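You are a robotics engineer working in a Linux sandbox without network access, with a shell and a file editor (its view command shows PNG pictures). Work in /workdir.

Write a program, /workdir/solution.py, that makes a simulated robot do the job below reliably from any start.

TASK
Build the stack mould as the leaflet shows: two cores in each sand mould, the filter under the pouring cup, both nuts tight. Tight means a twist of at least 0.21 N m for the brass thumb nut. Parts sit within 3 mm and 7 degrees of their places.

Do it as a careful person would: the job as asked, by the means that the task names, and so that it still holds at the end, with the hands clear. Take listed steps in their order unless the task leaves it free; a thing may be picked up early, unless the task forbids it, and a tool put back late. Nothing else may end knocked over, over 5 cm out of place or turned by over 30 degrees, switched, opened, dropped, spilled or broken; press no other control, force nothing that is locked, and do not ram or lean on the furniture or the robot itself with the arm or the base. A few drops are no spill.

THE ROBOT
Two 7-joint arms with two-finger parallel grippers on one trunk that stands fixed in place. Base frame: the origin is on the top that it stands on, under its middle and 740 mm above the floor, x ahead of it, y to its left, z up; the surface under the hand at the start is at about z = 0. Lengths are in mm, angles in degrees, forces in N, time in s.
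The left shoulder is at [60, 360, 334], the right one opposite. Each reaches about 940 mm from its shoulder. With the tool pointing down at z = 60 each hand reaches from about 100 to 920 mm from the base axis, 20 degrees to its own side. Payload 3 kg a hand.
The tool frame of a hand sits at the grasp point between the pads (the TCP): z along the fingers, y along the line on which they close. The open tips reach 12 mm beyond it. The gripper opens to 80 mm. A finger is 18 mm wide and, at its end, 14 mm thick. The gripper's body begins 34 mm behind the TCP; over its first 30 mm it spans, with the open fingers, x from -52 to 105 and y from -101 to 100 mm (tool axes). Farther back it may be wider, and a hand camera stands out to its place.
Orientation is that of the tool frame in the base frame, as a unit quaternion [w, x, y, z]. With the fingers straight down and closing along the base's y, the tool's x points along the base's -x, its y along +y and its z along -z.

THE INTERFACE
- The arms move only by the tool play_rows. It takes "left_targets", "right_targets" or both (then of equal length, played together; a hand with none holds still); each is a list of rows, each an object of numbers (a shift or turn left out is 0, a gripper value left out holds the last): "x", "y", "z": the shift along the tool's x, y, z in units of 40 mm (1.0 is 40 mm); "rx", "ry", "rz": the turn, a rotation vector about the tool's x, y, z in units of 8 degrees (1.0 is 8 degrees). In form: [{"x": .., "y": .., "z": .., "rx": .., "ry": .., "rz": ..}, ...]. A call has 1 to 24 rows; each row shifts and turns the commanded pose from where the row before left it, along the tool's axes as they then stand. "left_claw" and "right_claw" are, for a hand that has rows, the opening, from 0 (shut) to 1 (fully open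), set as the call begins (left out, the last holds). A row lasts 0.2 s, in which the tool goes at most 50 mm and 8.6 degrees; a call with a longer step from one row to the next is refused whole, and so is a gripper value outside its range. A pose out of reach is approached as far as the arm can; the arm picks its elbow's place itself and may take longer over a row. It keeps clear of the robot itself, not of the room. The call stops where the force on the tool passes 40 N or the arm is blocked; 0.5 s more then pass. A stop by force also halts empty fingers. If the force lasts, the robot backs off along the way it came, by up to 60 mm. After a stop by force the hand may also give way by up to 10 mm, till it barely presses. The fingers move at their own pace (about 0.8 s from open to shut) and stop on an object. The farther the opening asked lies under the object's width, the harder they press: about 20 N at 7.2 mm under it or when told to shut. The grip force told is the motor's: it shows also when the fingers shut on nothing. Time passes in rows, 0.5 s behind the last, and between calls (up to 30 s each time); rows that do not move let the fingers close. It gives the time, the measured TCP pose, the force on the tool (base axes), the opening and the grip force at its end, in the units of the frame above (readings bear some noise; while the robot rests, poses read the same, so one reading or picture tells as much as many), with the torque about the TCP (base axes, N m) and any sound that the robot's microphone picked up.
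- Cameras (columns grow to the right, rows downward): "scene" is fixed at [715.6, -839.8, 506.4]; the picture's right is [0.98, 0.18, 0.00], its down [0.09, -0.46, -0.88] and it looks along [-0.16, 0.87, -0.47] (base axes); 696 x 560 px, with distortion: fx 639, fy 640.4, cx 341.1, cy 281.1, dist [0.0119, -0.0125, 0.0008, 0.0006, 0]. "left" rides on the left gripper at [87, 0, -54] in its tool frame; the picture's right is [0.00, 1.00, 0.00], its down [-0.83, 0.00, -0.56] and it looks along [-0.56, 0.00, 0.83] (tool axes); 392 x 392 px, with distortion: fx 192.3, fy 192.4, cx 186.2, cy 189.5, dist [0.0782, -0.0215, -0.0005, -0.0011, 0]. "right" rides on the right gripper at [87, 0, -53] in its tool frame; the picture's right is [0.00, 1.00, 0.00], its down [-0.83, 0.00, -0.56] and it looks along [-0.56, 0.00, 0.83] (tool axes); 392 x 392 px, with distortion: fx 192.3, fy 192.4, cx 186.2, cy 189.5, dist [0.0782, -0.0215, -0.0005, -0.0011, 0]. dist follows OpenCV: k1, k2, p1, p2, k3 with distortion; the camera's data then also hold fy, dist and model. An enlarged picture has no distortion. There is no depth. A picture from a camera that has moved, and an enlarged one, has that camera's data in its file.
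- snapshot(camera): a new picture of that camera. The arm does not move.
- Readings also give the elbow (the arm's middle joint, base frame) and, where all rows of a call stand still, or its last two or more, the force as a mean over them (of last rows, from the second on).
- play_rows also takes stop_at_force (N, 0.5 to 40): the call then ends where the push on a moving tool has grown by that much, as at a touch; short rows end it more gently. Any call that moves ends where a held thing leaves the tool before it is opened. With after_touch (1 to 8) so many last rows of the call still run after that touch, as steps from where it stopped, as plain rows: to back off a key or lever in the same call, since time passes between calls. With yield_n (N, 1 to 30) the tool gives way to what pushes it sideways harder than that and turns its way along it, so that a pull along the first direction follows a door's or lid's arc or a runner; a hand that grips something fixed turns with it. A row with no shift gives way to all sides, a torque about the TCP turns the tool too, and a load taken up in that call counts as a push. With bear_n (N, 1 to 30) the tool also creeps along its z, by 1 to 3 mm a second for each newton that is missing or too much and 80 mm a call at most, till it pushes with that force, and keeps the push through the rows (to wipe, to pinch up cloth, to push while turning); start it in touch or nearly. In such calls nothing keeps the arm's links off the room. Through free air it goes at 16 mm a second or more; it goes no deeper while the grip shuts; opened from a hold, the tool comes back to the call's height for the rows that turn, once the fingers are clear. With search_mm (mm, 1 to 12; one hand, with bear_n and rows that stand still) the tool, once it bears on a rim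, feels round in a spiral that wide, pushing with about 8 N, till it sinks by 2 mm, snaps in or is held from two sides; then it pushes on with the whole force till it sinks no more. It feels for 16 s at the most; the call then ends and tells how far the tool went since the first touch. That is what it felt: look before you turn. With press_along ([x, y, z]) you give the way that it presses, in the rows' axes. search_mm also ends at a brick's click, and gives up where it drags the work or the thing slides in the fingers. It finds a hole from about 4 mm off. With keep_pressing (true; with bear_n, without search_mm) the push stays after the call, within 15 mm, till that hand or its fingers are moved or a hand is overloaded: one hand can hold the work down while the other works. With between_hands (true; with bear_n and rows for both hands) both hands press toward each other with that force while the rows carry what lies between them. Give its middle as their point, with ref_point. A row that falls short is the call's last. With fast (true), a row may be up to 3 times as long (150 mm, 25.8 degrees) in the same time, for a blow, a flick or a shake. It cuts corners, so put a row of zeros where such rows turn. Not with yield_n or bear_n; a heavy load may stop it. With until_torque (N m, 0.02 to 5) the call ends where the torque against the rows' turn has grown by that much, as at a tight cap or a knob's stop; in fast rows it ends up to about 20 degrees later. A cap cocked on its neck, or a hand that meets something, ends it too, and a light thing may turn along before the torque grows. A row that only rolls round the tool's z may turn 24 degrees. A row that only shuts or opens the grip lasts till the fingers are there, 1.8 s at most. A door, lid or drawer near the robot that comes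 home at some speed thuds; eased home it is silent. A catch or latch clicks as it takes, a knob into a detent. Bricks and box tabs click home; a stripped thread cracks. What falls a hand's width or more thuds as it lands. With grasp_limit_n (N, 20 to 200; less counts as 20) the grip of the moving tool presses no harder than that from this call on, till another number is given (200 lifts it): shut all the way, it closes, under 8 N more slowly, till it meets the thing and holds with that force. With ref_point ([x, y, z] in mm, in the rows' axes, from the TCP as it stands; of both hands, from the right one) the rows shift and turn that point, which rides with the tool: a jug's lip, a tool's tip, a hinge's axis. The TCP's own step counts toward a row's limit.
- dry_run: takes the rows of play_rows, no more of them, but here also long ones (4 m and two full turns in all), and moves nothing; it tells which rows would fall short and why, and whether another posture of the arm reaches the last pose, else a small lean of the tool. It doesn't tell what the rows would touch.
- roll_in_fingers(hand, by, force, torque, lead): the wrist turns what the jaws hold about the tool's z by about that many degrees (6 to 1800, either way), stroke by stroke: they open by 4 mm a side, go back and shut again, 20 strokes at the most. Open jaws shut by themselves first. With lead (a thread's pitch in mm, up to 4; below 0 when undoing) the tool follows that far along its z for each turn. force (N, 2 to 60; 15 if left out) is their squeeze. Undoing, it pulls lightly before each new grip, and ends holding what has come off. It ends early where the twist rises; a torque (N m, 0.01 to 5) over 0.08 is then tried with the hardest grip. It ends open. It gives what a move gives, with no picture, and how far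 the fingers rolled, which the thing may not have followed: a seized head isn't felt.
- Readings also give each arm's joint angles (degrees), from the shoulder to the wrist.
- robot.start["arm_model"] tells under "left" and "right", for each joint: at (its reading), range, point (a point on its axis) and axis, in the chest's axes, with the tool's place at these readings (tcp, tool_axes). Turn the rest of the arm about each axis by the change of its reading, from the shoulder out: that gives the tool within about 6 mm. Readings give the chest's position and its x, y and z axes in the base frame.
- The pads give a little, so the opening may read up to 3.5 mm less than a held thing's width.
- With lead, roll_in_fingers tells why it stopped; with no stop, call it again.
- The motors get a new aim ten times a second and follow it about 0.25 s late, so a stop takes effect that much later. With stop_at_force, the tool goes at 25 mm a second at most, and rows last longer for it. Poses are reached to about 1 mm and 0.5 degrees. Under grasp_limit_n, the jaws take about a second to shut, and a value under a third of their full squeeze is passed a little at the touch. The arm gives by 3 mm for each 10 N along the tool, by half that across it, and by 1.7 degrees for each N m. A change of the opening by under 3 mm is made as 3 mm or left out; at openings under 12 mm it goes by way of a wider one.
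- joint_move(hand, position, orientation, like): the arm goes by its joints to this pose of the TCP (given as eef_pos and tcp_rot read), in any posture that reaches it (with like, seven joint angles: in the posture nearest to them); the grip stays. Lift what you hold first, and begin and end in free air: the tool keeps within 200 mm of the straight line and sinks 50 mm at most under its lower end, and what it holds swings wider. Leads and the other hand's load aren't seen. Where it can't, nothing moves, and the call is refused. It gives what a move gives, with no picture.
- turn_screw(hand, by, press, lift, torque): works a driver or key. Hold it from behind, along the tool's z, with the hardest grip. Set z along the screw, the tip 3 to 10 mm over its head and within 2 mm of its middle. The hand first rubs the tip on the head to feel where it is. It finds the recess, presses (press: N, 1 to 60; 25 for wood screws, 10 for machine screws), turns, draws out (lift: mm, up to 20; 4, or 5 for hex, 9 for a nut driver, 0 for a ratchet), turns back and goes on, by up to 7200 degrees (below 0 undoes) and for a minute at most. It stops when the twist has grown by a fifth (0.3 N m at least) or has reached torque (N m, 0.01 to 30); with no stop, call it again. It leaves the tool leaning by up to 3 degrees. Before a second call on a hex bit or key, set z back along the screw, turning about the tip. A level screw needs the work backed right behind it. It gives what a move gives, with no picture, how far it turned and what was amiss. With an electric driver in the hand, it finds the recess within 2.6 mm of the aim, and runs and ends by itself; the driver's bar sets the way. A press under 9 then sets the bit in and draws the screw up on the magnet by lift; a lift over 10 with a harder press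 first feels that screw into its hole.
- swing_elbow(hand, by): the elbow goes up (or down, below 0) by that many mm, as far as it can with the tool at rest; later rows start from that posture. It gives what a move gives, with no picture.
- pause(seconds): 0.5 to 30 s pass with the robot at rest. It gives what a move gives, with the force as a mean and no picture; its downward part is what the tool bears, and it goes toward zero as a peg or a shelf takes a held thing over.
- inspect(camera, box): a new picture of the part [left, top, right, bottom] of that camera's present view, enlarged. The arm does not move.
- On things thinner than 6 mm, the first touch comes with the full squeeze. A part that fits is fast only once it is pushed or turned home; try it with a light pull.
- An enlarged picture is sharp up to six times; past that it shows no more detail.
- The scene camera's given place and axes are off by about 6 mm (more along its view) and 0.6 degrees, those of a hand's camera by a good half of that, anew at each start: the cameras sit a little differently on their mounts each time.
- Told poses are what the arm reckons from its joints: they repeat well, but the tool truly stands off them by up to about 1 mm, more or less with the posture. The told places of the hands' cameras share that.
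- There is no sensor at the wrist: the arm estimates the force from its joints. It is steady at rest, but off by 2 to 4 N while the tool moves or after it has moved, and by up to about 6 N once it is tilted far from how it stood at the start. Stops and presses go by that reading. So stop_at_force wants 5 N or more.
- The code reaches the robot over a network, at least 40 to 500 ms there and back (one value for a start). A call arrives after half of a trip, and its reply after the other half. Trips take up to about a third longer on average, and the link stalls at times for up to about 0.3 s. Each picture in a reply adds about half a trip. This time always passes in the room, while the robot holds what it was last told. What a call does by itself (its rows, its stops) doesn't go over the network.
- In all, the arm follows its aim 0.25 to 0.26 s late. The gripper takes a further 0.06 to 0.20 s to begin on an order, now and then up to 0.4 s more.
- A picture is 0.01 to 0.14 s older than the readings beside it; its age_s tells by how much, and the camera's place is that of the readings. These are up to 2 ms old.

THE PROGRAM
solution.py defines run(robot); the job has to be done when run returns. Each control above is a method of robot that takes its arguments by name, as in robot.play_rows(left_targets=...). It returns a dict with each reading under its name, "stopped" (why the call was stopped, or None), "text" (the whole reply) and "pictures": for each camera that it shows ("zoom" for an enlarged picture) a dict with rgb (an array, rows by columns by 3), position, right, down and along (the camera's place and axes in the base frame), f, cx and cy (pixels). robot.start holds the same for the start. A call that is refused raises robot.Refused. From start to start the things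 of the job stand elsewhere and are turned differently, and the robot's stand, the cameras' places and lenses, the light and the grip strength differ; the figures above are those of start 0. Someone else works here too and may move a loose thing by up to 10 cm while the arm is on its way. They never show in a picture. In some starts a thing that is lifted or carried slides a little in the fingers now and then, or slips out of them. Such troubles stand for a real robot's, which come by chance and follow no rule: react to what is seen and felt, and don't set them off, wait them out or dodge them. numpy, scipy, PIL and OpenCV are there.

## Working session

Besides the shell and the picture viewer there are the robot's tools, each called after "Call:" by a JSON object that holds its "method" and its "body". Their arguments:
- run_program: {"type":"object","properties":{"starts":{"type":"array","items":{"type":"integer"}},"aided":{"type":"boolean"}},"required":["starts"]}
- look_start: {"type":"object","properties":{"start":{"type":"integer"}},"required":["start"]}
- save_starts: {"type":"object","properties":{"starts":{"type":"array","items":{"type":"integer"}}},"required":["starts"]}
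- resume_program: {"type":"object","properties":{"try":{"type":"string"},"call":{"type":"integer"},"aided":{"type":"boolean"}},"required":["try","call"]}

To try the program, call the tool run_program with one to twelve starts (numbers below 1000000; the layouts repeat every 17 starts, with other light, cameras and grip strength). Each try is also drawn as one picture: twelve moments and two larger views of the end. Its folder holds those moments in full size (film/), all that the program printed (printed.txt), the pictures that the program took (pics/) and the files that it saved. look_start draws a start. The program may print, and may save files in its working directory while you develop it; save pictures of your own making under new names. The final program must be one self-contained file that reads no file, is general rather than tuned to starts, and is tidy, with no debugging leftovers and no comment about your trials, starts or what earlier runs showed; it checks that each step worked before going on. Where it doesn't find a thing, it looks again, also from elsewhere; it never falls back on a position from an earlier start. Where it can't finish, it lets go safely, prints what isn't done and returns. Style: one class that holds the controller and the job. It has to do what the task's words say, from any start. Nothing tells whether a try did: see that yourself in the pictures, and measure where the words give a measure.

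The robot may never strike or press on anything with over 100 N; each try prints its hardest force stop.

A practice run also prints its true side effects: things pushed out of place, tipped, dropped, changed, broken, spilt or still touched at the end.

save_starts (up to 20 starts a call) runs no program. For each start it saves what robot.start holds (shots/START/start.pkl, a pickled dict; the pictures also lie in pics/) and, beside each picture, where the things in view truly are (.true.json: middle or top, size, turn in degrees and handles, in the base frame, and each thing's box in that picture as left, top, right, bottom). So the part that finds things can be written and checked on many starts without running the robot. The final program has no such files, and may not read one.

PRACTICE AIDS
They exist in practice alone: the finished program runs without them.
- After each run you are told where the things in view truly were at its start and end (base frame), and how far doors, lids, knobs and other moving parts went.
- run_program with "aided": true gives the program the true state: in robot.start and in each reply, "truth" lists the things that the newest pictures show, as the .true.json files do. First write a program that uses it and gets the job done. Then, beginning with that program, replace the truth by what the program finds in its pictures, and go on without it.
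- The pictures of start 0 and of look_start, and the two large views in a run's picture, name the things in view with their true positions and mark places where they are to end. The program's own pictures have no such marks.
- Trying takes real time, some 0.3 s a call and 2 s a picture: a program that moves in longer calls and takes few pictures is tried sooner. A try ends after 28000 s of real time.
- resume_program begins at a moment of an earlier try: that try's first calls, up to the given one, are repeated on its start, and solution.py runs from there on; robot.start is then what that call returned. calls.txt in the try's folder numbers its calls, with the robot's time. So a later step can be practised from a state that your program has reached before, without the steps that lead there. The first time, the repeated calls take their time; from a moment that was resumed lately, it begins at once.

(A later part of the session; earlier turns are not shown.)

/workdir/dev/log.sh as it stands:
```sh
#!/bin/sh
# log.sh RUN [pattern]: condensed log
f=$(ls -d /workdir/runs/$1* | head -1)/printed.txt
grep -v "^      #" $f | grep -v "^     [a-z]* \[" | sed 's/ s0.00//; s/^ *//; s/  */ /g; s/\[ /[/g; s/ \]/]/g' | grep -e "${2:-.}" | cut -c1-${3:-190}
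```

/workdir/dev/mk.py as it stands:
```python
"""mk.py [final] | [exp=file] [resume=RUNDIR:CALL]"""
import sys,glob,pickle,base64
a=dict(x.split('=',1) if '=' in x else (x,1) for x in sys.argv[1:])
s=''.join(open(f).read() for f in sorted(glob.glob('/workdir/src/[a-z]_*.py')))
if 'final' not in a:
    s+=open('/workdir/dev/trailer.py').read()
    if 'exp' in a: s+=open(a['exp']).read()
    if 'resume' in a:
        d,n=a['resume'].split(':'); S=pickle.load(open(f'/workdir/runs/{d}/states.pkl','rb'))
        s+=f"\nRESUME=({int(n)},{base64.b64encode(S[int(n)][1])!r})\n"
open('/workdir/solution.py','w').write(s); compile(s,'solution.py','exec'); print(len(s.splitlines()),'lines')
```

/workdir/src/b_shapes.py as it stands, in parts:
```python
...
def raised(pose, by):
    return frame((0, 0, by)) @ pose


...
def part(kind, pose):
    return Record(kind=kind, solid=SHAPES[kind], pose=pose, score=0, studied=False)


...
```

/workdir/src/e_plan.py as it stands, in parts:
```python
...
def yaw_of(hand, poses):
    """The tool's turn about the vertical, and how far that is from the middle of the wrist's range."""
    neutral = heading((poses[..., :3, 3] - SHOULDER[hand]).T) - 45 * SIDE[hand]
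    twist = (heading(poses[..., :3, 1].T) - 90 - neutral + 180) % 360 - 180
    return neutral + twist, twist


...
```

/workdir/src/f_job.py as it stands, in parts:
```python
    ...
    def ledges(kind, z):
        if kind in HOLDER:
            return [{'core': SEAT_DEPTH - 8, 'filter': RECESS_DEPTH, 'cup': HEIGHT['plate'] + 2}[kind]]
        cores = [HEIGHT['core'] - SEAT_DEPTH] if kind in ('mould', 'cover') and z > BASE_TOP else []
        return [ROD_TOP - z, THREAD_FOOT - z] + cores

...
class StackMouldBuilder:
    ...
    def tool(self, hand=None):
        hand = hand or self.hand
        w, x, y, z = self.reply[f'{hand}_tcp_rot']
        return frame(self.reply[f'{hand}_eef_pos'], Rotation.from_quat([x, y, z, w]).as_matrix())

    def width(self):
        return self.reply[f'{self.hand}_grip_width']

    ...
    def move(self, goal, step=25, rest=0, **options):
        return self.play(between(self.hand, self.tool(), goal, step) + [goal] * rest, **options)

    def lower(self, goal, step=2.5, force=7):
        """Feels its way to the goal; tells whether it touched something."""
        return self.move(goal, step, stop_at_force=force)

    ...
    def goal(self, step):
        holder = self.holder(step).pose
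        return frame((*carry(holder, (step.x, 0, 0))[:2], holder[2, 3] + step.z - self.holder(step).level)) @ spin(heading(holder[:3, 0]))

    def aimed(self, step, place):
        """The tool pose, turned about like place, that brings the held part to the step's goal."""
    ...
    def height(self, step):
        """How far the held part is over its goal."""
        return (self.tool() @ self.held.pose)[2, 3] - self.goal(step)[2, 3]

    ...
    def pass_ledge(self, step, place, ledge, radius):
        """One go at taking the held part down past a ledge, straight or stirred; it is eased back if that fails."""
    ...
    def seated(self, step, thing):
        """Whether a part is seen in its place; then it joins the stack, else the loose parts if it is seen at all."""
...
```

```bash
cd /workdir; cat src/c_vision.py src/d_survey.py
```

```text
# ---------------------------------------------------------------------------------------------- vision

def told_camera(picture):
    axes = Rotation.from_matrix(np.c_[picture['right'], picture['down'], picture['along']])
    return frame(picture['position'], axes.as_matrix())


def camera_of(view):
    """Where the camera stood for a view: as told, with the correction found for its mount."""
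    return view.tool @ view.correction @ view.mount


def project(view, points):
    local = carry(inv(camera_of(view)), points)
    depth = np.maximum(local[..., 2:], 1)
    return view.f * local[..., :2] / depth + view.centre, depth[..., 0]


def sample(image, pixels):
    return cv2.remap(image, np.float32(pixels), None, cv2.INTER_LINEAR, borderMode=cv2.BORDER_REPLICATE)


def find_edges(thing, view, others, span):
    """Looks for picture edges up to span mm to either side of each visible contour point of a thing."""
    eye = camera_of(view)[:3, 3]
    local, ways = contours(thing.solid, carry(inv(thing.pose), eye))
    points = carry(thing.pose, local)
    pixels, depth = project(view, points)
    along = project(view, points + 0.5 * ways @ thing.pose[:3, :3].T)[0] - pixels
    keep = np.flatnonzero((np.abs(pixels - view.image.shape[0] / 2) < view.image.shape[0] / 2 - 4).all(axis=1)
                          & (depth > 30) & (norm(along, axis=1) > 0.12 * view.f / depth))
    keep = keep[unobstructed(points[keep], eye, [thing, view.gripper, *view.screens, *others])]
    if len(keep) < 4:
        return None
    pixels, along, scale = pixels[keep], unit(along[keep]), view.f / depth[keep]
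    across = along @ [[0, 1], [-1, 0]]
    half = int(np.clip(span * np.median(scale), 3, 45)) + 2
    offsets = np.arange(-half, half + 1)
    line = pixels[:, None] + offsets[:, None] * across[:, None]
    profile = sum(sample(view.image, line + s * along[:, None]) for s in (-1.5, 0, 1.5)) / 3
    slope = norm(profile[:, 2:] - profile[:, :-2], axis=2)
    before, peak, after = slope[:, :-2], slope[:, 1:-1], slope[:, 2:]
    strength = (peak > before) * (peak >= after) * peak ** 3 / (peak ** 3 + EDGE_CONTRAST ** 3)
    where = offsets[2:-2] + 0.5 * (after - before) / np.maximum(2 * peak - before - after, 1e-3).clip(min=np.abs(after - before))
    return Record(view=view, local=local[keep], pixels=pixels, across=across, scale=scale, where=where, strength=strength)


def fit(thing, views, slack, span, others=(), calibrate=False):
    """Moves a thing so that its contours meet the edges in the views; returns the share that do, per view.

    slack tells how far it may turn (degrees) and shift (mm) about and along the base's axes. With calibrate,
    the correction of the views' camera mount is found along with it.
    """
    slack = np.r_[np.radians(slack[:3]), slack[3:], np.array([0.01] * 3 + [5] * 3) * calibrate] + 1e-6
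    moved, support = np.zeros(12), np.zeros(len(views))
    for width in [span / 3 ** k for k in range(3) if span / 3 ** k > 1.5] + [1.3]:
        edges = [find_edges(thing, view, others, 1.5 * width) for view in views]
        for blur in np.geomspace(0.7 * width, 0.2 * width, 5):
            pivot = middle(thing)
            matrix, vector = np.diag(slack ** -2), -moved / slack ** 2
            for k, e in enumerate(edges):
                if e is None:
                    continue
                points, camera = carry(thing.pose, e.local), camera_of(e.view)
                pixels, depth = project(e.view, points)
                gaps = e.where - ((pixels - e.pixels) * e.across).sum(axis=1, keepdims=True)
                sigma = np.maximum(blur * e.scale, 0.7)
                pull = e.strength * np.exp(-0.5 * (gaps / sigma[:, None]) ** 2)
                total = pull.sum(axis=1)
                support[k] = np.mean(np.minimum(total, 1))
                inward = -((pixels - e.view.centre) * e.across).sum(axis=1)
                push = np.c_[e.view.f * e.across, inward] @ camera[:3, :3].T / depth[:, None]
                tool = e.view.tool
                jacobian = np.c_[np.cross(points - pivot, push), push,
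                                 -np.cross(points - tool[:3, 3], push) @ tool[:3, :3], -push @ tool[:3, :3]]
                weight = 0.1 / (sigma ** 2 * (total + 0.15))
                matrix += (jacobian.T * (weight * total)) @ jacobian
                vector += jacobian.T @ (weight * (pull * gaps).sum(axis=1))
            step = np.linalg.solve(matrix, vector)
            moved += step
            thing.pose = frame(pivot + step[3:6], turn(step[:3])) @ frame(-pivot) @ thing.pose
            if calibrate:
                views[0].correction[:] = frame(step[9:], turn(step[6:9])) @ views[0].correction
    return support



# Colours as (log red/green, log blue/green), once the table has been brought to its own entry.
COLOURS = {'table': (-0.22, -0.03), 'board': (0.08, -0.07), 'grey': (-0.02, 0.03), 'white': (9, 9),
           'mould': (0.08, -0.31), 'cover': (0.35, -0.15), 'plate': (-0.17, 0.3), 'nut': (0.23, -0.78), 'cup': (0.6, -0.58)}
LABEL, COVERED = {name: k + 1 for k, name in enumerate(COLOURS)}, 10
LOOKS = {'base': ('grey',), 'mould': ('mould',), 'cover': ('cover',), 'plate': ('plate',), 'core': ('white', 'grey'),
         'filter': ('white', 'grey'), 'collar': ('white', 'grey'), 'nut': ('nut', 'mould'), 'cup': ('cup', 'cover', 'nut', 'mould')}
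MAP_CORNER, MAP_SIZE = np.array([0, -700]), (1100, 1500)
LEAFLET_TOP, BIN_RIM, BIN_TOP, PILE_TOP = 280, 77, 105, 40


def tint(image):
    """Two colour ratios and the brightness of each pixel, as logarithms."""
    r, g, b = cv2.split(np.log(cv2.GaussianBlur(image, (0, 0), 1) + 8))
    return np.dstack([r - g, b - g, g])


def colour_cast(views):
    """How far a camera's colours are off, judged by the green table."""
    pixels = np.vstack([tint(v.image)[::4, ::4, :2].reshape(-1, 2) for v in views])
    return np.median(pixels[(pixels[:, 0] < -0.13) & (pixels[:, 0] + pixels[:, 1] < -0.14)], axis=0) - COLOURS['table']


def label(view, cast):
    """The nearest of COLOURS for each pixel, or 0 on the gripper; greys that outshine the ground count as white."""
    t = tint(view.image)
    labels = 1 + np.argmin([(t[..., 0] - cast[0] - a) ** 2 + (t[..., 1] - cast[1] - b) ** 2 for a, b in COLOURS.values()], axis=0)
    board, grey = labels == LABEL['board'], labels == LABEL['grey']
    ground = np.r_[t[labels == LABEL['table'], 2], t[board, 2] + 0.45, np.median(t[..., 2])]
    labels[(grey | board) & (t[..., 2] > np.median(ground) + 0.15)] = LABEL['white']
    return np.uint8(labels) * (1 - silhouette(view.gripper, view))


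def silhouette(thing, view):
    """The pixels that a thing covers in a view."""
    mask = np.zeros(view.image.shape[:2], np.uint8)
    for hull in thing.solid.hulls:
        pixels, depth = project(view, carry(thing.pose, hull))
        if (depth > 5).sum() > 2:
            cv2.fillConvexPoly(mask, np.int32(16 * cv2.convexHull(np.float32(pixels[depth > 5]))), 1, shift=4)
    return mask


def cut_out(view, thing, size=80):
    """A small square view round a thing, whose image tells which pixels have that thing's colours."""
    pixel, depth = project(view, middle(thing))
    scale = size * depth / view.f / (2.6 * thing.solid.extent + 20)
    warp = np.c_[scale * np.eye(2), size / 2 - scale * pixel]
    labels = cv2.warpAffine(view.labels, warp, (size, size), flags=cv2.INTER_NEAREST)
    mask = ndimage.binary_fill_holes(np.isin(labels, [LABEL[name] for name in LOOKS[thing.kind]]))
    return Record(**{**vars(view), 'f': view.f * scale, 'centre': (view.centre - pixel) * scale + size / 2,
                     'image': np.float32(np.where(labels > 0, mask, 0.5))})


def likeness(thing, cut, play=0):
    """How well a thing's colours fill its silhouette and end there, and the best shift of up to play pixels."""
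    inside = silhouette(thing, cut)
    round_it = cv2.dilate(inside, disc(3)) - inside
    template = np.float32(inside / max(inside.sum(), 1) - round_it / max(round_it.sum(), 1))
    _, score, _, where = cv2.minMaxLoc(cv2.matchTemplate(np.pad(cut.image, play), template, cv2.TM_CCORR))
    return score, np.array(where) - play


def showing(thing, views):
    """Those of the views that have a thing in the picture, the fullest first."""
    def share(view):
        pixels, depth = project(view, corners(thing))
        return np.mean((np.abs(pixels - len(view.image) / 2) < len(view.image) / 2).all(axis=1) & (depth > 30))

    return sorted((view for view in views if share(view) > (0.2 if thing.kind in LONG else 0.6)), key=share, reverse=True)


def axis_turns():
    """Turns that point the z axis all round, about 20 degrees apart; the first leaves it upright."""
    return [turn(np.radians(tip) * np.array([np.cos(a), np.sin(a), 0])) for tip in range(0, 181, 18)
            for a in np.linspace(0, 2 * np.pi, max(1, round(18 * np.sin(np.radians(tip)))), endpoint=False)]


def recognise(kind, place, views, level, others):
    """The best pose for a round part near a place, as a thing with its score: first by colour, then by edges.

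    It is taken to stand upright on the level; without one, it is tried at all angles and at any height.
    """
    def centred(axes):
        return part(kind, frame(place, axes) @ frame((0, 0, -HEIGHT[kind] / 2)))

    def matched(axes):
        guess, weights = centred(axes), np.array([1e-4, 1e-4, 0.01 if loose else 100])
        matrix, vector = np.diag(weights), weights * (place + [0, 0, 0 if loose else level - underside(guess)])
        for cut in cuts:
            score, shift = likeness(guess, cut, 12)
            camera = camera_of(cut)
            ray = unit(camera[:3, :3] @ [*(project(cut, place)[0] + shift - cut.centre), cut.f])
            across = max(score, 0) ** 2 * (np.eye(3) - np.outer(ray, ray))
            matrix, vector, guess.score = matrix + across, vector + across @ camera[:3, 3], guess.score + score
        guess.pose[:3, 3] += np.linalg.solve(matrix, vector) - place
        return guess

    loose, cuts = level is None, [cut_out(view, centred(np.eye(3))) for view in views]
    turns = [axes for axes in axis_turns() if kind not in SYMMETRIC or axes[2, 2] > -0.01] if loose else [np.eye(3)]
    guesses = sorted(map(matched, turns), key=lambda g: -g.score)[:5]
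    for guess in guesses:
        support = fit(guess, views, (12, 12, 12, 3, 3, 3) if loose else (0, 0, 0, 3, 3, 0.2), 2.5, others)
        guess.score = (np.mean(support) + np.mean([likeness(guess, cut)[0] for cut in cuts])) / 2 - 0.05 * loose
    return max(guesses, key=lambda g: g.score)


def from_above(views, z, known=()):
    """Lays the views' labels on the level z, as a map of 1 mm cells; where a known thing shows, it is COVERED."""
    out = np.zeros(MAP_SIZE, np.uint8)
    for view in views:
        labels = view.labels.copy()
        labels[cv2.dilate(sum((silhouette(thing, view) for thing in known), 0 * labels), disc(2)) > 0] = COVERED
        cells = np.array([[0, 1, MAP_CORNER[0]], [1, 0, MAP_CORNER[1]], [0, 0, z], [0, 0, 1]])
        lens = np.array([[view.f, 0, view.centre[0]], [0, view.f, view.centre[1]], [0, 0, 1]])
        cv2.warpPerspective(labels, lens @ inv(camera_of(view))[:3] @ cells, MAP_SIZE[::-1], out,
                            cv2.INTER_NEAREST | cv2.WARP_INVERSE_MAP, cv2.BORDER_TRANSPARENT)
    return out


def disc(radius):
    return cv2.getStructuringElement(cv2.MORPH_ELLIPSE, (2 * radius + 1,) * 2)


def opened(mask, radius):
    return cv2.morphologyEx(np.uint8(mask), cv2.MORPH_OPEN, disc(radius)) > 0


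def rectangles(mask, length, width):
    """Poses on the level 0 at which a rectangle of this size fills a map's mask and little lies round it."""
    coarse = cv2.resize(np.float32(mask), None, fx=0.2, fy=0.2, interpolation=cv2.INTER_AREA)
    x, y = 5 * np.mgrid[-29:30, -29:30]
    yaws, scores = np.arange(0, 180, 5), []
    for a in np.radians(yaws):
        beyond = np.maximum(np.abs(x * np.cos(a) + y * np.sin(a)) - length / 2, np.abs(y * np.cos(a) - x * np.sin(a)) - width / 2)
        inside, round_it = beyond < -1, (beyond > 3) & (beyond < 18)
        scores.append(cv2.filter2D(coarse, -1, np.float32(inside / inside.sum() - round_it / round_it.sum())))
    best = np.max(scores, axis=0)
    peaks = np.argwhere((best == ndimage.maximum_filter(best, 9)) & (best > 0.4))
    return [frame((*(MAP_CORNER + 5 * p + 2), 0)) @ spin(yaws[np.argmax([s[tuple(p)] for s in scores])]) for p in peaks]


def spots(mask, ground, smallest, largest):
    """Middles of the patches of a map's mask that have about the right area and lie on the ground."""
    count, patches, stats, middles = cv2.connectedComponentsWithStats(np.uint8(mask))
    for k in range(1, count):
        left, top, w, h, area = stats[k]
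        if smallest < area < largest and max(w, h) < 2.2 * np.sqrt(largest):
            window = np.s_[max(top - 12, 0):top + h + 12, max(left - 12, 0):left + w + 12]
            if ground[window][patches[window] != k].mean() > 0.35:
                yield MAP_CORNER + middles[k][::-1]


def past_table(stations):
    """Map of how far each cell lies past the table's far edge, which is the longest edge of all that is green."""
    green = opened(np.any([from_above(views, 0) == LABEL['table'] for views in stations], axis=0), 5)
    patches = ndimage.label(cv2.dilate(np.uint8(green), np.ones((61, 61))))[0]
    green &= patches == np.bincount(patches[green]).argmax()
    outline = cv2.approxPolyDP(cv2.convexHull(np.int32(np.argwhere(green))), 4, True)[:, 0]
    outward = (np.roll(outline, -1, axis=0) - outline) @ [[0, -1], [1, 0]]
    edge = np.argmax(norm(outward, axis=1) * (unit(outward)[:, 0] > 0.3))
    return (np.moveaxis(np.indices(MAP_SIZE), 0, 2) - outline[edge]) @ unit(outward[edge])


def draw_heights(heights, things):
    """Raises a map of heights to the tops of things."""
    hulls = [carry(thing.pose, hull) for thing in things for hull in thing.solid.hulls]
    tops = np.zeros_like(heights)
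    for hull in sorted(hulls, key=lambda h: h[:, 2].max()):
        outline = cv2.convexHull(np.float32(hull[:, :2] - MAP_CORNER))[:, 0, ::-1]
        cv2.fillConvexPoly(tops, np.int32(16 * outline), hull[:, 2].max(), shift=4)
    return np.maximum(heights, tops)


def height_at(heights, points):
    cells = np.clip(np.int32(np.asarray(points)[..., :2] - MAP_CORNER + 0.5), 0, np.array(MAP_SIZE) - 1)
    return heights[cells[..., 0], cells[..., 1]]


def bench_heights(stations, past, long_parts):
    """Map of the height of all that is no part: the table, the boards under the long parts, and the clutter."""
    maps = [from_above(views, 0, long_parts) for views in stations]
    has = {name: np.any([m == k for m in maps], axis=0) for name, k in LABEL.items()}
    heights = np.zeros(MAP_SIZE, np.float32)
    brown = opened(np.any([from_above(views, BOARD_TOP) == LABEL['board'] for views in stations], axis=0) & (past < 0), 4)
    under = draw_heights(heights, [t for t in long_parts if t.kind != 'base']) > 0
    patches = ndimage.label(cv2.dilate(np.uint8(brown | under), disc(3)))[0]
    for k in np.unique(patches[under]):
        if (brown & (patches == k)).sum() > 10000:
            outline = cv2.boxPoints(cv2.minAreaRect(cv2.findNonZero(np.uint8(brown & (patches == k)))))
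            cv2.fillConvexPoly(heights, np.int32(16 * outline), BOARD_TOP, shift=4)
    other = np.any([(m > 0) & (m != COVERED) for m in maps], axis=0) & ~opened(has['table'], 2)
    clutter = opened(other & (heights == 0) & ~under & (past < 0), 32)
    inside = cv2.distanceTransform(np.uint8(clutter), cv2.DIST_L2, 3)
    patches, count = ndimage.label(clutter)
    for patch in (patches == k + 1 for k in range(count)):
        if (has['nut'] | has['cup'])[patch].mean() < 0.1:
            heights[patch] = np.minimum(60 + 2.2 * inside[patch], LEAFLET_TOP)
        else:
            heights[patch] = np.minimum(BIN_RIM + 0.6 * inside[patch], PILE_TOP if has['nut'][patch].mean() > 0.75 else BIN_TOP)
    return heights


def sightings(views, table, known, long):
    """What looks like a long or a round part in the views from one place, as (the kinds it may be, rough pose)."""
    eye, seen = camera_of(views[0])[:3, 3], from_above(views, 20, known)
    has = {name: (seen == k) & table for name, k in LABEL.items()}
    ground, neutral = has['table'] | has['board'] | (seen == COVERED), has['grey'] | has['white']

    def at(z, place):
        return eye + (np.r_[place[:2], 20] - eye) * (eye[2] - z) / (eye[2] - 20)

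    if long:
        for kind, mask, size, foot, top in (('base', has['grey'], (220, 110), 0, 15), ('mould', has['mould'], (180, 56), 10, 30),
                                            ('cover', has['cover'], (180, 56), 10, 28), ('plate', has['plate'], (180, 56), 20, 26)):
            for pose in rectangles(mask, *size):
                yield (kind,), frame((*at(top, pose[:, 3])[:2], foot), pose[:3, :3])
        return
    white = cv2.morphologyEx(np.uint8(has['white']), cv2.MORPH_CLOSE, disc(4))
    for kinds, mask, smallest, largest in ((('cup',), opened(has['cup'], 1), 700, 5000), (('nut',), opened(has['nut'], 2), 200, 1200),
                                           (SYMMETRIC, opened(white, 4), 90, 1200), (SYMMETRIC, opened(neutral, 5), 150, 1400)):
        for place in spots(mask, ground, smallest, largest):
            yield kinds, frame(at(7 + 0.55 * HEIGHT[kinds[0]], place))


def vacant(point, things):
    return all(distance(t.solid, carry(inv(t.pose), [point]))[0] > 5 for t in things)


def sure(thing):
    """Whether a far view is enough to go by for a thing."""
    return thing.kind in LONG or lean(thing.pose) < 0.1 and thing.score > (0.56 if thing.kind in SYMMETRIC else 0.45)


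def find_long_parts(stations, table, known):
    """The long parts, besides the known things, that the views from several stations bear out."""
    guesses = [part(kinds[0], pose) for views in stations for kinds, pose in sightings(views, table, known, True)]
    for thing in guesses:
        seen, tip = showing(thing, sum(stations, [])), 0 if thing.kind == 'base' else 6
        fit(thing, seen, (0, 0, 5, 8, 8, 0), 9)
        thing.score = np.mean(sorted(fit(thing, seen, (tip, tip, 3, 4, 4, 0.7 * tip), 4))[-2:] or 0)
    found = []
    for thing in sorted(guesses, key=lambda t: -t.score):
        if thing.score > 0.4 and all(vacant(carry(thing.pose, (x, 0, 4)), known + found) for x in (-60, 0, 60)):
            found.append(thing)
    return found


def identify(kinds, place, views, bench, others=(), enough=0.62):
    """The likeliest round part of these kinds near a place; tipped poses are tried unless an upright one scores enough."""
    upright = [recognise(kind, place, views, level, others) for kind in kinds for level in (0, BOARD_TOP)]
    for thing in upright:
        ring = carry(thing.pose, [(5, 0, 0), (-5, 0, 0), (0, 5, 0), (0, -5, 0)])
        thing.score -= abs(min(height_at(bench, ring).max(), BOARD_TOP) - thing.pose[2, 3]) / 40
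    best = max(upright, key=lambda t: t.score)
    if best.score > enough:
        return best
    return max([best] + [recognise(kind, place, views, None, others) for kind in kinds], key=lambda t: t.score)


def find_round_parts(stations, table, bench, known):
    """The round parts, besides the known things, that the views from several stations bear out."""
    found, tried = [], []
    for kinds, pose in [guess for views in stations for guess in sightings(views, table, known, False)]:
        place = pose[:3, 3]
        if height_at(bench, place) > 50 or not vacant(place, known + found) or any(norm(place - p) < 4 for p in tried):
            continue
        tried.append(place)
        seen = [view for views in stations for view in showing(part(kinds[0], pose), views)[:1]]
        if seen:
            thing = identify(kinds, place, sorted(seen, key=lambda v: norm(camera_of(v)[:3, 3] - place))[:3], bench)
            if thing.score > 0.36 and vacant(middle(thing), known + found):
                found.append(thing)
    return found
```

```bash
cd /workdir; cat dev/trailer.py; ls runs | tail -8; tail -12 runs/028*/calls.txt; tail -5 solution.py | cut -c1-200
```

```text
# ======================= development trailer =======================
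import pickle, time, zlib, base64, traceback, copy
np.set_printoptions(suppress=True, precision=2, linewidth=200)
LOG, VIEWS, STATES = [], [], {}
B = StackMouldBuilder
def _d(t): return f"{t.kind} {middle(t).round(1)} yaw {heading(t.pose[:3,0]):.1f} lean {lean(t.pose):.1f} s{t.score:.2f}"
def _p(h,p): return f"{p[:3,3].round(1)} tw {yaw_of(h,p)[1]:.0f} tilt {np.degrees(np.arcsin(p[2,0])):.0f} roll {np.degrees(np.arcsin(p[2,1])):.0f}"
class Proxy:
    def __init__(s, r, n=0): s.r=r; s.n=n; s.start=r.start; s.Refused=r.Refused; s.t=r.start.get('t',0); s.truth=[]
    def __getattr__(s, k):
        f=getattr(s.r,k)
        def g(**a):
            s.n+=1; out=f(**a); s.t=out.get('t',s.t)
            if k=='inspect': s.pic=out['pictures']['zoom']
            if out.get('truth'): s.truth=out['truth']
            if k in ('roll_in_fingers',) or (k=='dry_run' and 'every row is in reach' not in out['text']): print('     ',k,out['text'][:330].replace('\n',' '))
            return out
        return g
def wrap(name, after=None, before=None):
    f=getattr(B,name)
    def g(self,*a,**k):
        pre=before(self,*a,**k) if before else None
        try: out=f(self,*a,**k)
        except Mishap as e:
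            print(f'   !{name}: {e}'); raise
        if after: after(self,out,pre,*a,**k)
        return out
    setattr(B,name,g)
def a_play(s,out,pre,poses,**o):
    h=s.hand; e=s.tool()[:3,3]-poses[-1][:3,3]; r=np.degrees(Rotation.from_matrix(s.tool()[:3,:3]@poses[-1][:3,:3].T).magnitude())
    print(f"      #{s.robot.n} t{s.robot.t:.0f} {h[0]} n{len(poses)} {s.tool()[:3,3].round(1)} e{e.round(1)} r{r:.1f} F{np.round(s.reply[h+'_contact_force'])} M{np.round(s.reply[h+'_moment'],2)} w{s.width()} g{s.reply[h+'_gripper_force']}",(s.reply['stopped'] or '').replace('the force on the tool changed by as much as was asked','TOUCH').replace("; the commanded pose now lies on the row's line, as far along as the tool got",'')[:150], s.reply.get('sound') or '')
wrap('play',a_play)
def a_zoom(s,v,pre,*a):
    v.id=len(VIEWS)
    VIEWS.append(dict(png=cv2.imencode('.png',s.robot.pic['rgb'])[1],f=v.f,tool=v.tool,centre=v.centre,mount=v.mount,correction=v.correction.copy(),width=s.width(),hand=s.hand,cast=s.cast.get(s.hand),held=copy.deepcopy(s.held and (s.held.kind,s.held.pose)),truth=s.robot.truth,n=s.robot.n))
wrap('zoom',a_zoom)
_fit=fit; LAST=[None]
def fit(thing,views,slack,span,others=(),calibrate=False):
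    p0=thing.pose.copy(); out=_fit(thing,views,slack,span,others,calibrate); LAST[0]=out
    LOG.append((thing.kind,[getattr(v,'id',None) for v in views],p0,thing.pose.copy(),out,[(t.kind,t.pose) for t in others],bool(len(views) and np.allclose(views[0].tool,np.eye(4)))))
    return out
def tru(s,t):
    T=[x for x in s.robot.truth if t.kind in x['name'] or (t.kind=='tips' and 'base' in x['name'])]
    if not T: return ''
    x=min(T,key=lambda x:norm(middle(t)-x['centre'])); return f"| true {x['centre']} {x['yaw']} {x['tilt']}"
wrap('confirm',lambda s,o,pre,t,v:print(f'   confirm v{v[-1].id} {o}',_d(t),'moved',(middle(t)-pre).round(1),'sup',LAST[0].round(2),tru(s,t)),lambda s,t,v:middle(t))
wrap('study',lambda s,o,pre,t:print(f'   study v{len(VIEWS)-1} {o}',pre,'->',_d(t),tru(s,t)),lambda s,t:_d(t))
def a_held(s,o,pre,v):
    w=part(s.held.kind,v.tool@s.held.pose); print(f'   held v{v.id} turn {o:.1f} shift',(middle(s.held)-pre).round(2),'sup',LAST[0].round(2),_d(w),tru(s,w))
wrap('measure_held',a_held,lambda s,v:middle(s.held))
wrap('measure_holder',lambda s,o,pre,st,v:print(f'   holder v{v[-1].id}',_d(s.holder(st)),'moved',(middle(s.holder(st))-pre).round(2),'sup',LAST[0].round(2),tru(s,s.holder(st))),lambda s,st,v:middle(s.holder(st)))
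wrap('seated',lambda s,o,pre,st,t:print(f'   seated v{len(VIEWS)-1} {o}',_d(t),'off',(t.pose[:3,3]-s.goal(st)[:3,3]).round(1),'sup',LAST[0].round(2),tru(s,t)))
wrap('pass_ledge',lambda s,o,pre,st,p,l,r:print(f'   ledge {l} r{r} {o} h{s.height(st):.1f}'))
wrap('insert',lambda s,o,pre,st,p:print(f'   insert {o}'))
wrap('plan',lambda s,p,pre,*a:print('  PLAN',f'{time.process_time()-pre:.1f}s',p and f"{_d(p.thing)} {p.hand} final {p.final} c{p.cost:.1f} {_p(p.hand,p.pick)} -> {_p(p.hand,p.place)}"),lambda *a:time.process_time())
wrap('calibrate',lambda s,o,pre,h:print('   calib',h,s.correction[h][:3,3].round(2),np.degrees(Rotation.from_matrix(s.correction[h][:3,:3]).as_rotvec()).round(2),LAST[0].round(2)))
def a_survey(s,o,pre):
    for t in s.stack+s.loose: print('    ',_d(t))
    print('  SURVEY missing',s.missing(),'t',s.robot.t)
wrap('survey',a_survey)
def snapshot(s,tag):
    d={k:v for k,v in vars(s).items() if k not in('robot','reply','room') and not callable(v)}
    d=copy.deepcopy(d)
    for v in d['wide'].values(): v.image=np.zeros(v.image.shape,np.uint8)
    if d['past'] is not None: d['past']=np.clip(d['past'],-120,120).astype(np.int8)
    d['bench']=d['bench'].astype(np.int16)
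    STATES[s.robot.n]=(tag,zlib.compress(pickle.dumps(d),1))
T0=time.time()
def b_attempt(s,st):
    print(f'STEP {21-len(s.steps)} {st.kind} {st.x} call {s.robot.n} t {s.robot.t:.0f} real {time.time()-T0:.0f}'); snapshot(s,st.kind)
wrap('attempt',None,b_attempt)
wrap('screw_down',None,lambda s,st,p:(print('SCREW call',s.robot.n),setattr(s,'place',p),snapshot(s,'screw')))
def restore(robot,n,blob):
    s=B.__new__(B); vars(s).update(pickle.loads(zlib.decompress(base64.b64decode(blob))))
    s.robot,s.reply=Proxy(robot,n),robot.start; s.bench=np.float32(s.bench); s.past=np.float32(s.past)
    for t in s.stack+s.loose+[s.held]*bool(s.held): t.solid=SHAPES[t.kind]
    s.update_room(); s.aim={h:s.tool(h) for h in SIDE}; s.dropped=getattr(s,'dropped',None); s.steps=leaflet()[20-len(s.steps):]
    s.recover=lambda:vars(s).pop('recover')
    first=[True]; old=s.survey
    def survey():
        if first: first.pop()
        else: old()
    s.survey=survey
    return s
def run(robot):
    s=restore(robot,*RESUME) if RESUME else B(Proxy(robot))
    try: experiment(s)
    except BaseException: print(traceback.format_exc()[-900:])
    print('END t',s.robot.t,'real',round(time.time()-T0))
    pickle.dump((VIEWS,LOG),open('views.pkl','wb')); pickle.dump(STATES,open('states.pkl','wb'))
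def experiment(s): s.build()
RESUME=None
021_start37
022_start37
023_start37
024_start37
025_start37
026_start37
027_start37
028_start37
580 744.1 s play_rows
581 748.2 s play_rows
582 748.3 s inspect
583 749.9 s play_rows
584 752.9 s play_rows
585 753.1 s inspect
586 754.6 s play_rows
587 754.9 s inspect
588 756.4 s play_rows
589 756.5 s inspect
590 784.4 s roll_in_fingers
591 784.6 s inspect
    for k in range(3):
        s.reply=s.robot.roll_in_fingers(hand=h,by=1080,lead=1.25,force=20,torque=0.32); info('roll')
        print({k:v for k,v in s.reply.items() if not k.startswith(('left','right','text','chest','truth'))})

RESUME=(583,b'eAHsvQmYZWV17v8Vs5gYDCR6b+J9vP4JD7kxxiQaEzV0ySjd0MzIIMrUUI3Mk4IM7cCkLaIUMgiCIggICoIGAelCUZxwABkVGUQRUEQQkEH5r7XXXvUNe59TtU9XdTfdv948nKpdX53hd86p8+613/WueSucElYI1b8jR9eev+pu+x144JzdDp6737
```

```bash
cd /workdir; cat dev/x3.py; cat runs/028*/printed.txt | cut -c1-900; ls runs/028*; dev/log.sh 027 . 230 | tail -22
```

```text
def experiment(s):
    s.aim={h:s.tool(h) for h in SIDE}; s.use('left')
    base=frame((451,49.3,0))@spin(-18)
    def at(x,y,up):
        psi=np.degrees(np.arctan2(y,x)); return base@frame((-75+np.hypot(x,y),0,194-up))@spin(-psi)@DOWN
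    s.travel(at(69,0,-20),70)
    for x,y in [(69,0),(69,7),(69,9.5),(69,12),(69,-9.5),(69,-12),(73,13),(77,13),(85,17),(85,20),(60,0),(50,0)]:
        s.move(at(x,y,35),25,1)
        t=s.lower(at(x,y,125),8,6)
        print('PROBE',x,y,t,carry(inv(s.tool()),carry(base,(-75,0,194))).round(1),s.reply['left_contact_force'])
        s.move(at(x,y,35),25)
[523.4   26.73 188.18] [ 0.31  0.34 14.97]
      #584 t753 l n11 [523.5  26.4 202.1] e[ 0.1 -0.3  0.9] r0.3 F[-1. -1. -1.] M[ 0.11 -0.03 -0.05] w27.5 g17.8  
touch tool [523.5  26.4 202.1] yaw 22.9 [-0.6, -0.9, -1.3] [0.11, -0.03, -0.05] 27.5 [] so far: 1
turn tool [522.3  25.8 195.4] yaw -41.8 [-4.3, 0.1, -0.3] [-0.04, 0.01, -0.06] 27.5 [] so far: 1
turn tool [521.9  26.6 195.3] yaw -105.7 [-8.7, 3.1, 3.4] [0.07, -0.01, -0.15] 27.5 [] 
stops so far: 1
      roll_in_fingers t: 784.4 left_eef_pos: [523.5, 26.8, 194.2] left_tcp_rot: [0.004, 0.999, -0.054, 0.001] left_contact_force: [-0.5, 0.0, -0.5] left_mean force: [-1.04, -0.29, -1.24] left_moment: [0.07, -0.04, -0.15] left_grip_width: 42.4 left_gripper_force: 0.0 left_joint angles: [-92.0, -23.5, 125.7, 121.1, 26.5, 47.5, -168.7] left_elbow: [132.
roll tool [523.5  26.8 194.2] yaw -105.5 [-0.5, 0.0, -0.5] [0.07, -0.04, -0.15] 42.4 [] so far: 1
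fingers rolled: 360.0
strokes: 3
END t 784.4 real 1251
calls.txt
film
film.png
pics
printed.txt
solution.py
states.pkl
views.pkl
File "solution.py", line 1395, in g
try: out=f(self,*a,**k)
~^^^^^^^^^^^^^
File "solution.py", line 1338, in attempt
if not any(self.insert(step, plan.place) for _ in range(2)):
~~~^^^^^^^^^^^^^^^^^^^^^^^^^^^^^^^^^^^^^^^^^^^^^^^^^
File "solution.py", line 1338, in <genexpr>
if not any(self.insert(step, plan.place) for _ in range(2)):
~~~~~~~~~~~^^^^^^^^^^^^^^^^^^
File "solution.py", line 1395, in g
try: out=f(self,*a,**k)
~^^^^^^^^^^^^^
File "solution.py", line 1290, in insert
return self.screw_down(step, place)
~~~~~~~~~~~~~~~^^^^^^^^^^^^^
File "solution.py", line 1395, in g
try: out=f(self,*a,**k)
~^^^^^^^^^^^^^
File "solution.py", line 1304, in screw_down
raise NotImplementedError
NotImplementedError
END t 749.9 real 1046
```

```bash
cd /workdir; cat > dev/x4.py <<'EOF'
def experiment(s):
    h=s.hand; step=s.steps[0]; place=s.place
    def info(tag):
        r=s.robot.inspect(camera=h,box=[100,130,290,320])
        print(tag,'t',s.robot.t,'tool',s.tool()[:3,3].round(1),'yaw',yaw_of(h,s.tool())[1].round(1),s.reply[h+'_contact_force'],s.reply[h+'_moment'],s.width(),s.reply['text'].split('chest axes')[1][60:][:600])
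        print({k:v for k,v in s.reply.items() if not k.startswith(('left','right','text','chest','truth'))})
        print([ (x['name'],x['centre'],x['yaw'],x['tilt']) for x in s.robot.truth if 'nut' in x['name']])
    print(s.pass_ledge(step,place,step.ledges[0],0))
    print(s.lower(raised(s.aimed(step,place),0),1.5,5), s.height(step)); info('touch')
    s.reply=s.robot.play_rows(**{h+'_targets':[{'rz':2}]*5},bear_n=4); info('turn')
    s.held=None
    for k in range(3):
        z=s.tool()[2,3]
        s.reply=s.robot.roll_in_fingers(hand=h,by=1200,lead=1.25,force=20,torque=0.32); info('roll')
    s.aim[h]=s.tool(); s.opening[h]=42
    s.move(raised(s.tool(),35),12,1)
    print(s.seated(step,part('nut',s.goal(step))))
EOF
python dev/mk.py exp=dev/x4.py resume=027_start37:583
```

```text
1483 lines
```

Call:
{"method": "resume_program", "body": {"try": "027_start37", "call": 583, "aided": true}}

```text
start 37: the program ran to its end; ended at 918 s after 14 calls; force stops 0; side effects: none; picture: runs/029_start37/film.png
truly, at the start (base frame, mm): mould stack base middle [451.0, 49.0, 97.0], turned 162.0 degrees; sand mould middle [440.0, -352.0, 24.0], turned 166.0 degrees; white core middle [627.0, -320.0, 22.0], turned 146.0 degrees; white core middle [626.0, -242.0, 22.0], turned 174.0 degrees; sand mould middle [465.0, -240.0, 24.0], turned -180.0 degrees; white core middle [636.0, -282.0, 22.0], turned -67.0 degrees; white core middle [587.0, -405.0, 12.0], turned -54.0 degrees; sand mould middle [422.0, -151.0, 24.0], turned -166.0 degrees; white core middle [595.0, -210.0, 22.0], turned 90.0 degrees; white core middle [671.0, -269.0, 22.0], turned -115.0 degrees; sand mould middle [455.0, 221.0, 24.0], turned -177.0 degrees; white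 core middle [650.0, -93.0, 12.0], turned -6.0 degrees; white core middle [641.0, -132.0, 22.0], turned 38.0 degrees; brown cover mould middle [450.0, 309.0, 22.0], turned -177.0 degrees; foam filter middle [585.0, 215.0, 19.0], turned 93.0 degrees; blue clamp plate middle [446.0, 396.0, 24.0], turned -177.0 degrees
truly, at the end (base frame, mm): mould stack base middle [451.0, 49.0, 97.0], turned 162.0 degrees; sand mould middle [452.0, 49.0, 115.0], turned 162.0 degrees; sand mould middle [451.0, 50.0, 87.0], turned 162.0 degrees; sand mould middle [452.0, 49.0, 59.0], turned -18.0 degrees; sand mould middle [451.0, 50.0, 31.0], turned 162.0 degrees; brown cover mould middle [451.0, 49.0, 141.0], turned 162.0 degrees; foam filter middle [452.0, 50.0, 156.0], turned 104.0 degrees; blue clamp plate middle [451.0, 49.0, 157.0], turned 162.0 degrees; spacer collar middle [523.0, 27.0, 167.0], turned 95.0 degrees; spacer collar middle [380.0, 72.0, 167.0], turned 178.0 degrees; pouring cup middle [652.0, 298.0, 36.0], turned 36.0 degrees; brass thumb nut middle [523.0, 27.0, 180.0], turned 99.0 degrees; brass thumb nut middle [616.0, 428.0, 18.0], turned -76.0 degrees; sand mould board middle [520.0, -240.0, 5.0], turned 90.0 degrees; mould clamp board middle [505.0, 311.0, 10.0], turned 93.0 degrees; stack mould leaflet middle [176.0, -25.0, 133.0], turned 91.0 degrees
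0, 18.0], -76.0, 0)]
      roll_in_fingers t: 819.6 left_eef_pos: [522.8, 26.4, 192.5] left_tcp_rot: [0.004, 0.943, -0.331, 0.002] left_contact_force: [0.2, -0.6, 0.7] left_mean force: [0.16, -0.61, -0.26] left_moment: [0.1, 0.06, -0.02] left_grip_width: 42.4 left_gripper_force: 0.0 left_joint angles: [-95.6, -21.8, 129.8, 121.4, 23.7, 46.4, -199.2] left_elbow: [138.8, 2
roll t 819.6 tool [522.8  26.4 192.5] yaw -137.9 [0.2, -0.6, 0.7] [0.1, 0.06, -0.02] 42.4 so far: 1
fingers rolled: 980.0
strokes: 6
{'stopped': None, 't': 819.6, 'stops so far': 1, 'fingers rolled': 980.0, 'strokes': 6, 'pictures': {}}
[('brass thumb nut', [523.0, 27.0, 184.0], 119.0, 0), ('brass thumb nut', [616.0, 428.0, 18.0], -76.0, 0)]
      roll_in_fingers t: 881.7 left_eef_pos: [522.7, 26.5, 189.6] left_tcp_rot: [0.002, 0.968, -0.251, -0.003] left_contact_force: [-0.1, -0.6, 0.3] left_mean force: [-0.25, -0.62, 0.28] left_moment: [0.14, -0.05, -0.12] left_grip_width: 42.4 left_gripper_force: 0.1 left_joint angles: [-94.5, -23.1, 128.4, 121.0, 25.3, 47.3, -190.6] left_elbow: [137.
roll t 881.7 tool [522.7  26.5 189.6] yaw -128.3 [-0.1, -0.6, 0.3] [0.14, -0.05, -0.12] 42.4 so far: 1
fingers rolled: 890.0
strokes: 6
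{'stopped': None, 't': 881.7, 'stops so far': 1, 'fingers rolled': 890.0, 'strokes': 6, 'pictures': {}}
[('brass thumb nut', [523.0, 27.0, 181.0], -52.0, 0), ('brass thumb nut', [616.0, 428.0, 18.0], -76.0, 0)]
      roll_in_fingers t: 916.1 left_eef_pos: [522.5, 26.5, 188.5] left_tcp_rot: [0.0, 0.5, 0.866, 0.0] left_contact_force: [-0.2, -0.2, -0.7] left_mean force: [-0.25, -0.04, -0.68] left_moment: [-0.01, -0.14, -0.04] left_grip_width: 42.7 left_gripper_force: 0.1 left_joint angles: [-76.8, -42.5, 106.6, 118.8, 49.5, 58.4, -56.3] left_elbow: [84.0, 116.
roll t 916.1 tool [522.5  26.5 188.5] yaw 20.8 [-0.2, -0.2, -0.7] [-0.01, -0.14, -0.04] 42.7 so far: 1
fingers rolled: 184.0
strokes: 4
stopped: the twist at the wrist rose to the torque asked for
{'stopped': 'the twist at the wrist rose to the torque asked for', 't': 916.1, 'stops so far': 1, 'fingers rolled': 184.0, 'strokes': 4, 'pictures': {}}
[('brass thumb nut', [523.0, 27.0, 180.0], 99.0, 0), ('brass thumb nut', [616.0, 428.0, 18.0], -76.0, 0)]
      #596 t918 l n4 [522.6  26.5 223.4] e[ 0.1  0.  -0.1] r0.0 F[-1.  0. -1.] M[ 0.01 -0.1  -0.12] w42.7 g0.1  
   seated v0 True nut [523.9  26.8 180.4] yaw 162.2 lean 0.0 s0.00 off [ 0.3 -0.4 -0.1] sup [0.78] | true [523.0, 27.0, 180.0] 99.0 0
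True
END t 917.8 real 547
```

```bash
cd /workdir; head -c 5000 runs/029*/printed.txt | cut -c1-700; ls runs/029*
```

```text
      #584 t751 l n1 [523.4  26.6 213.8] e[-0.  -0.1  1.1] r0.3 F[ 0. -1. -1.] M[ 0.08 -0.01 -0.08] w27.5 g17.8  
      #585 t753 l n7 [523.2  25.9 201.8] e[-0.2 -0.8 -0.4] r0.3 F[-0.  0. -1.] M[ 0.12 -0.06 -0.06] w27.5 g17.4  
   ledge 21 r0 True h13.6
True
      #586 t755 l n10 [523.   25.9 195.6] e[-0.4 -0.8  7.4] r0.3 F[-1.  1. -0.] M[-0.08 -0.13 -0.04] w27.5 g17.9 stopped in row 6 (left hand): TOUCH 
True 7.417926113080142
touch t 754.9 tool [523.   25.9 195.6] yaw 23.0 [-1.3, 1.2, -0.2] [-0.08, -0.13, -0.04] 27.5 so far: 1
stopped in row 6 (left hand): the force on the tool changed by as much as was asked; the commanded pose now lies on the row's line, as far along as the tool got
{'stopped': "stopped in row 6 (left hand): the force on the tool changed by as much as was asked; the commanded pose now lies on the row's line, as far along as the tool got", 't': 754.9, 'stops so far': 1, 'stopped in row 6 (left hand)': "the force on the tool changed by as much as was asked; the commanded pose now lies on the row's line, as far along as the tool got", 'pictures': {}}
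[('brass thumb nut', [523.0, 27.0, 188.0], 100.0, 0), ('brass thumb nut', [616.0, 428.0, 18.0], -76.0, 0)]
turn t 756.8 tool [522.1  26.  195.3] yaw -57.0 [-3.5, 1.2, 2.4] [0.03, -0.01, -0.18] 27.5 
stops so far: 1
{'stopped': None, 't': 756.8, 'stops so far': 1, 'pictures': {}}
[('brass thumb nut', [523.0, 27.0, 187.0], 19.0, 0), ('brass thumb nut', [616.0, 428.0, 18.0], -76.0, 0)]
      roll_in_fingers t: 819.6 left_eef_pos: [522.8, 26.4, 192.5] left_tcp_rot: [0.004, 0.943, -0.331, 0.002] left_contact_force: [0.2, -0.6, 0.7] left_mean force: [0.16, -0.61, -0.26] left_moment: [0.1, 0.06, -0.02] left_grip_width: 42.4 left_gripper_force: 0.0 left_joint angles: [-95.6, -21.8, 129.8, 121.4, 23.7, 46.4, -199.2] left_elbow: [138.8, 2
roll t 819.6 tool [522.8  26.4 192.5] yaw -137.9 [0.2, -0.6, 0.7] [0.1, 0.06, -0.02] 42.4 so far: 1
fingers rolled: 980.0
strokes: 6
{'stopped': None, 't': 819.6, 'stops so far': 1, 'fingers rolled': 980.0, 'strokes': 6, 'pictures': {}}
[('brass thumb nut', [523.0, 27.0, 184.0], 119.0, 0), ('brass thumb nut', [616.0, 428.0, 18.0], -76.0, 0)]
      roll_in_fingers t: 881.7 left_eef_pos: [522.7, 26.5, 189.6] left_tcp_rot: [0.002, 0.968, -0.251, -0.003] left_contact_force: [-0.1, -0.6, 0.3] left_mean force: [-0.25, -0.62, 0.28] left_moment: [0.14, -0.05, -0.12] left_grip_width: 42.4 left_gripper_force: 0.1 left_joint angles: [-94.5, -23.1, 128.4, 121.0, 25.3, 47.3, -190.6] left_elbow: [137.
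roll t 881.7 tool [522.7  26.5 189.6] yaw -128.3 [-0.1, -0.6, 0.3] [0.14, -0.05, -0.12] 42.4 so far: 1
fingers rolled: 890.0
strokes: 6
{'stopped': None, 't': 881.7, 'stops so far': 1, 'fingers rolled': 890.0, 'strokes': 6, 'pictures': {}}
[('brass thumb nut', [523.0, 27.0, 181.0], -52.0, 0), ('brass thumb nut', [616.0, 428.0, 18.0], -76.0, 0)]
      roll_in_fingers t: 916.1 left_eef_pos: [522.5, 26.5, 188.5] left_tcp_rot: [0.0, 0.5, 0.866, 0.0] left_contact_force: [-0.2, -0.2, -0.7] left_mean force: [-0.25, -0.04, -0.68] left_moment: [-0.01, -0.14, -0.04] left_grip_width: 42.7 left_gripper_force: 0.1 left_joint angles: [-76.8, -42.5, 106.6, 118.8, 49.5, 58.4, -56.3] left_elbow: [84.0, 116.
roll t 916.1 tool [522.5  26.5 188.5] yaw 20.8 [-0.2, -0.2, -0.7] [-0.01, -0.14, -0.04] 42.7 so far: 1
fingers rolled: 184.0
strokes: 4
stopped: the twist at the wrist rose to the torque asked for
{'stopped': 'the twist at the wrist rose to the torque asked for', 't': 916.1, 'stops so far': 1, 'fingers rolled': 184.0, 'strokes': 4, 'pictures': {}}
[('brass thumb nut', [523.0, 27.0, 180.0], 99.0, 0), ('brass thumb nut', [616.0, 428.0, 18.0], -76.0, 0)]
      #596 t918 l n4 [522.6  26.5 223.4] e[ 0.1  0.  -0.1] r0.0 F[-1.  0. -1.] M[ 0.01 -0.1  -0.12] w42.7 g0.1  
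   seated v0 True nut [523.9  26.8 180.4] yaw 162.2 lean 0.0 s0.00 off [ 0.3 -0.4 -0.1] sup [0.78] | true [523.0, 27.0, 180.0] 99.0 0
True
END t 917.8 real 547
calls.txt
film
film.png
pics
printed.txt
solution.py
states.pkl
views.pkl
```

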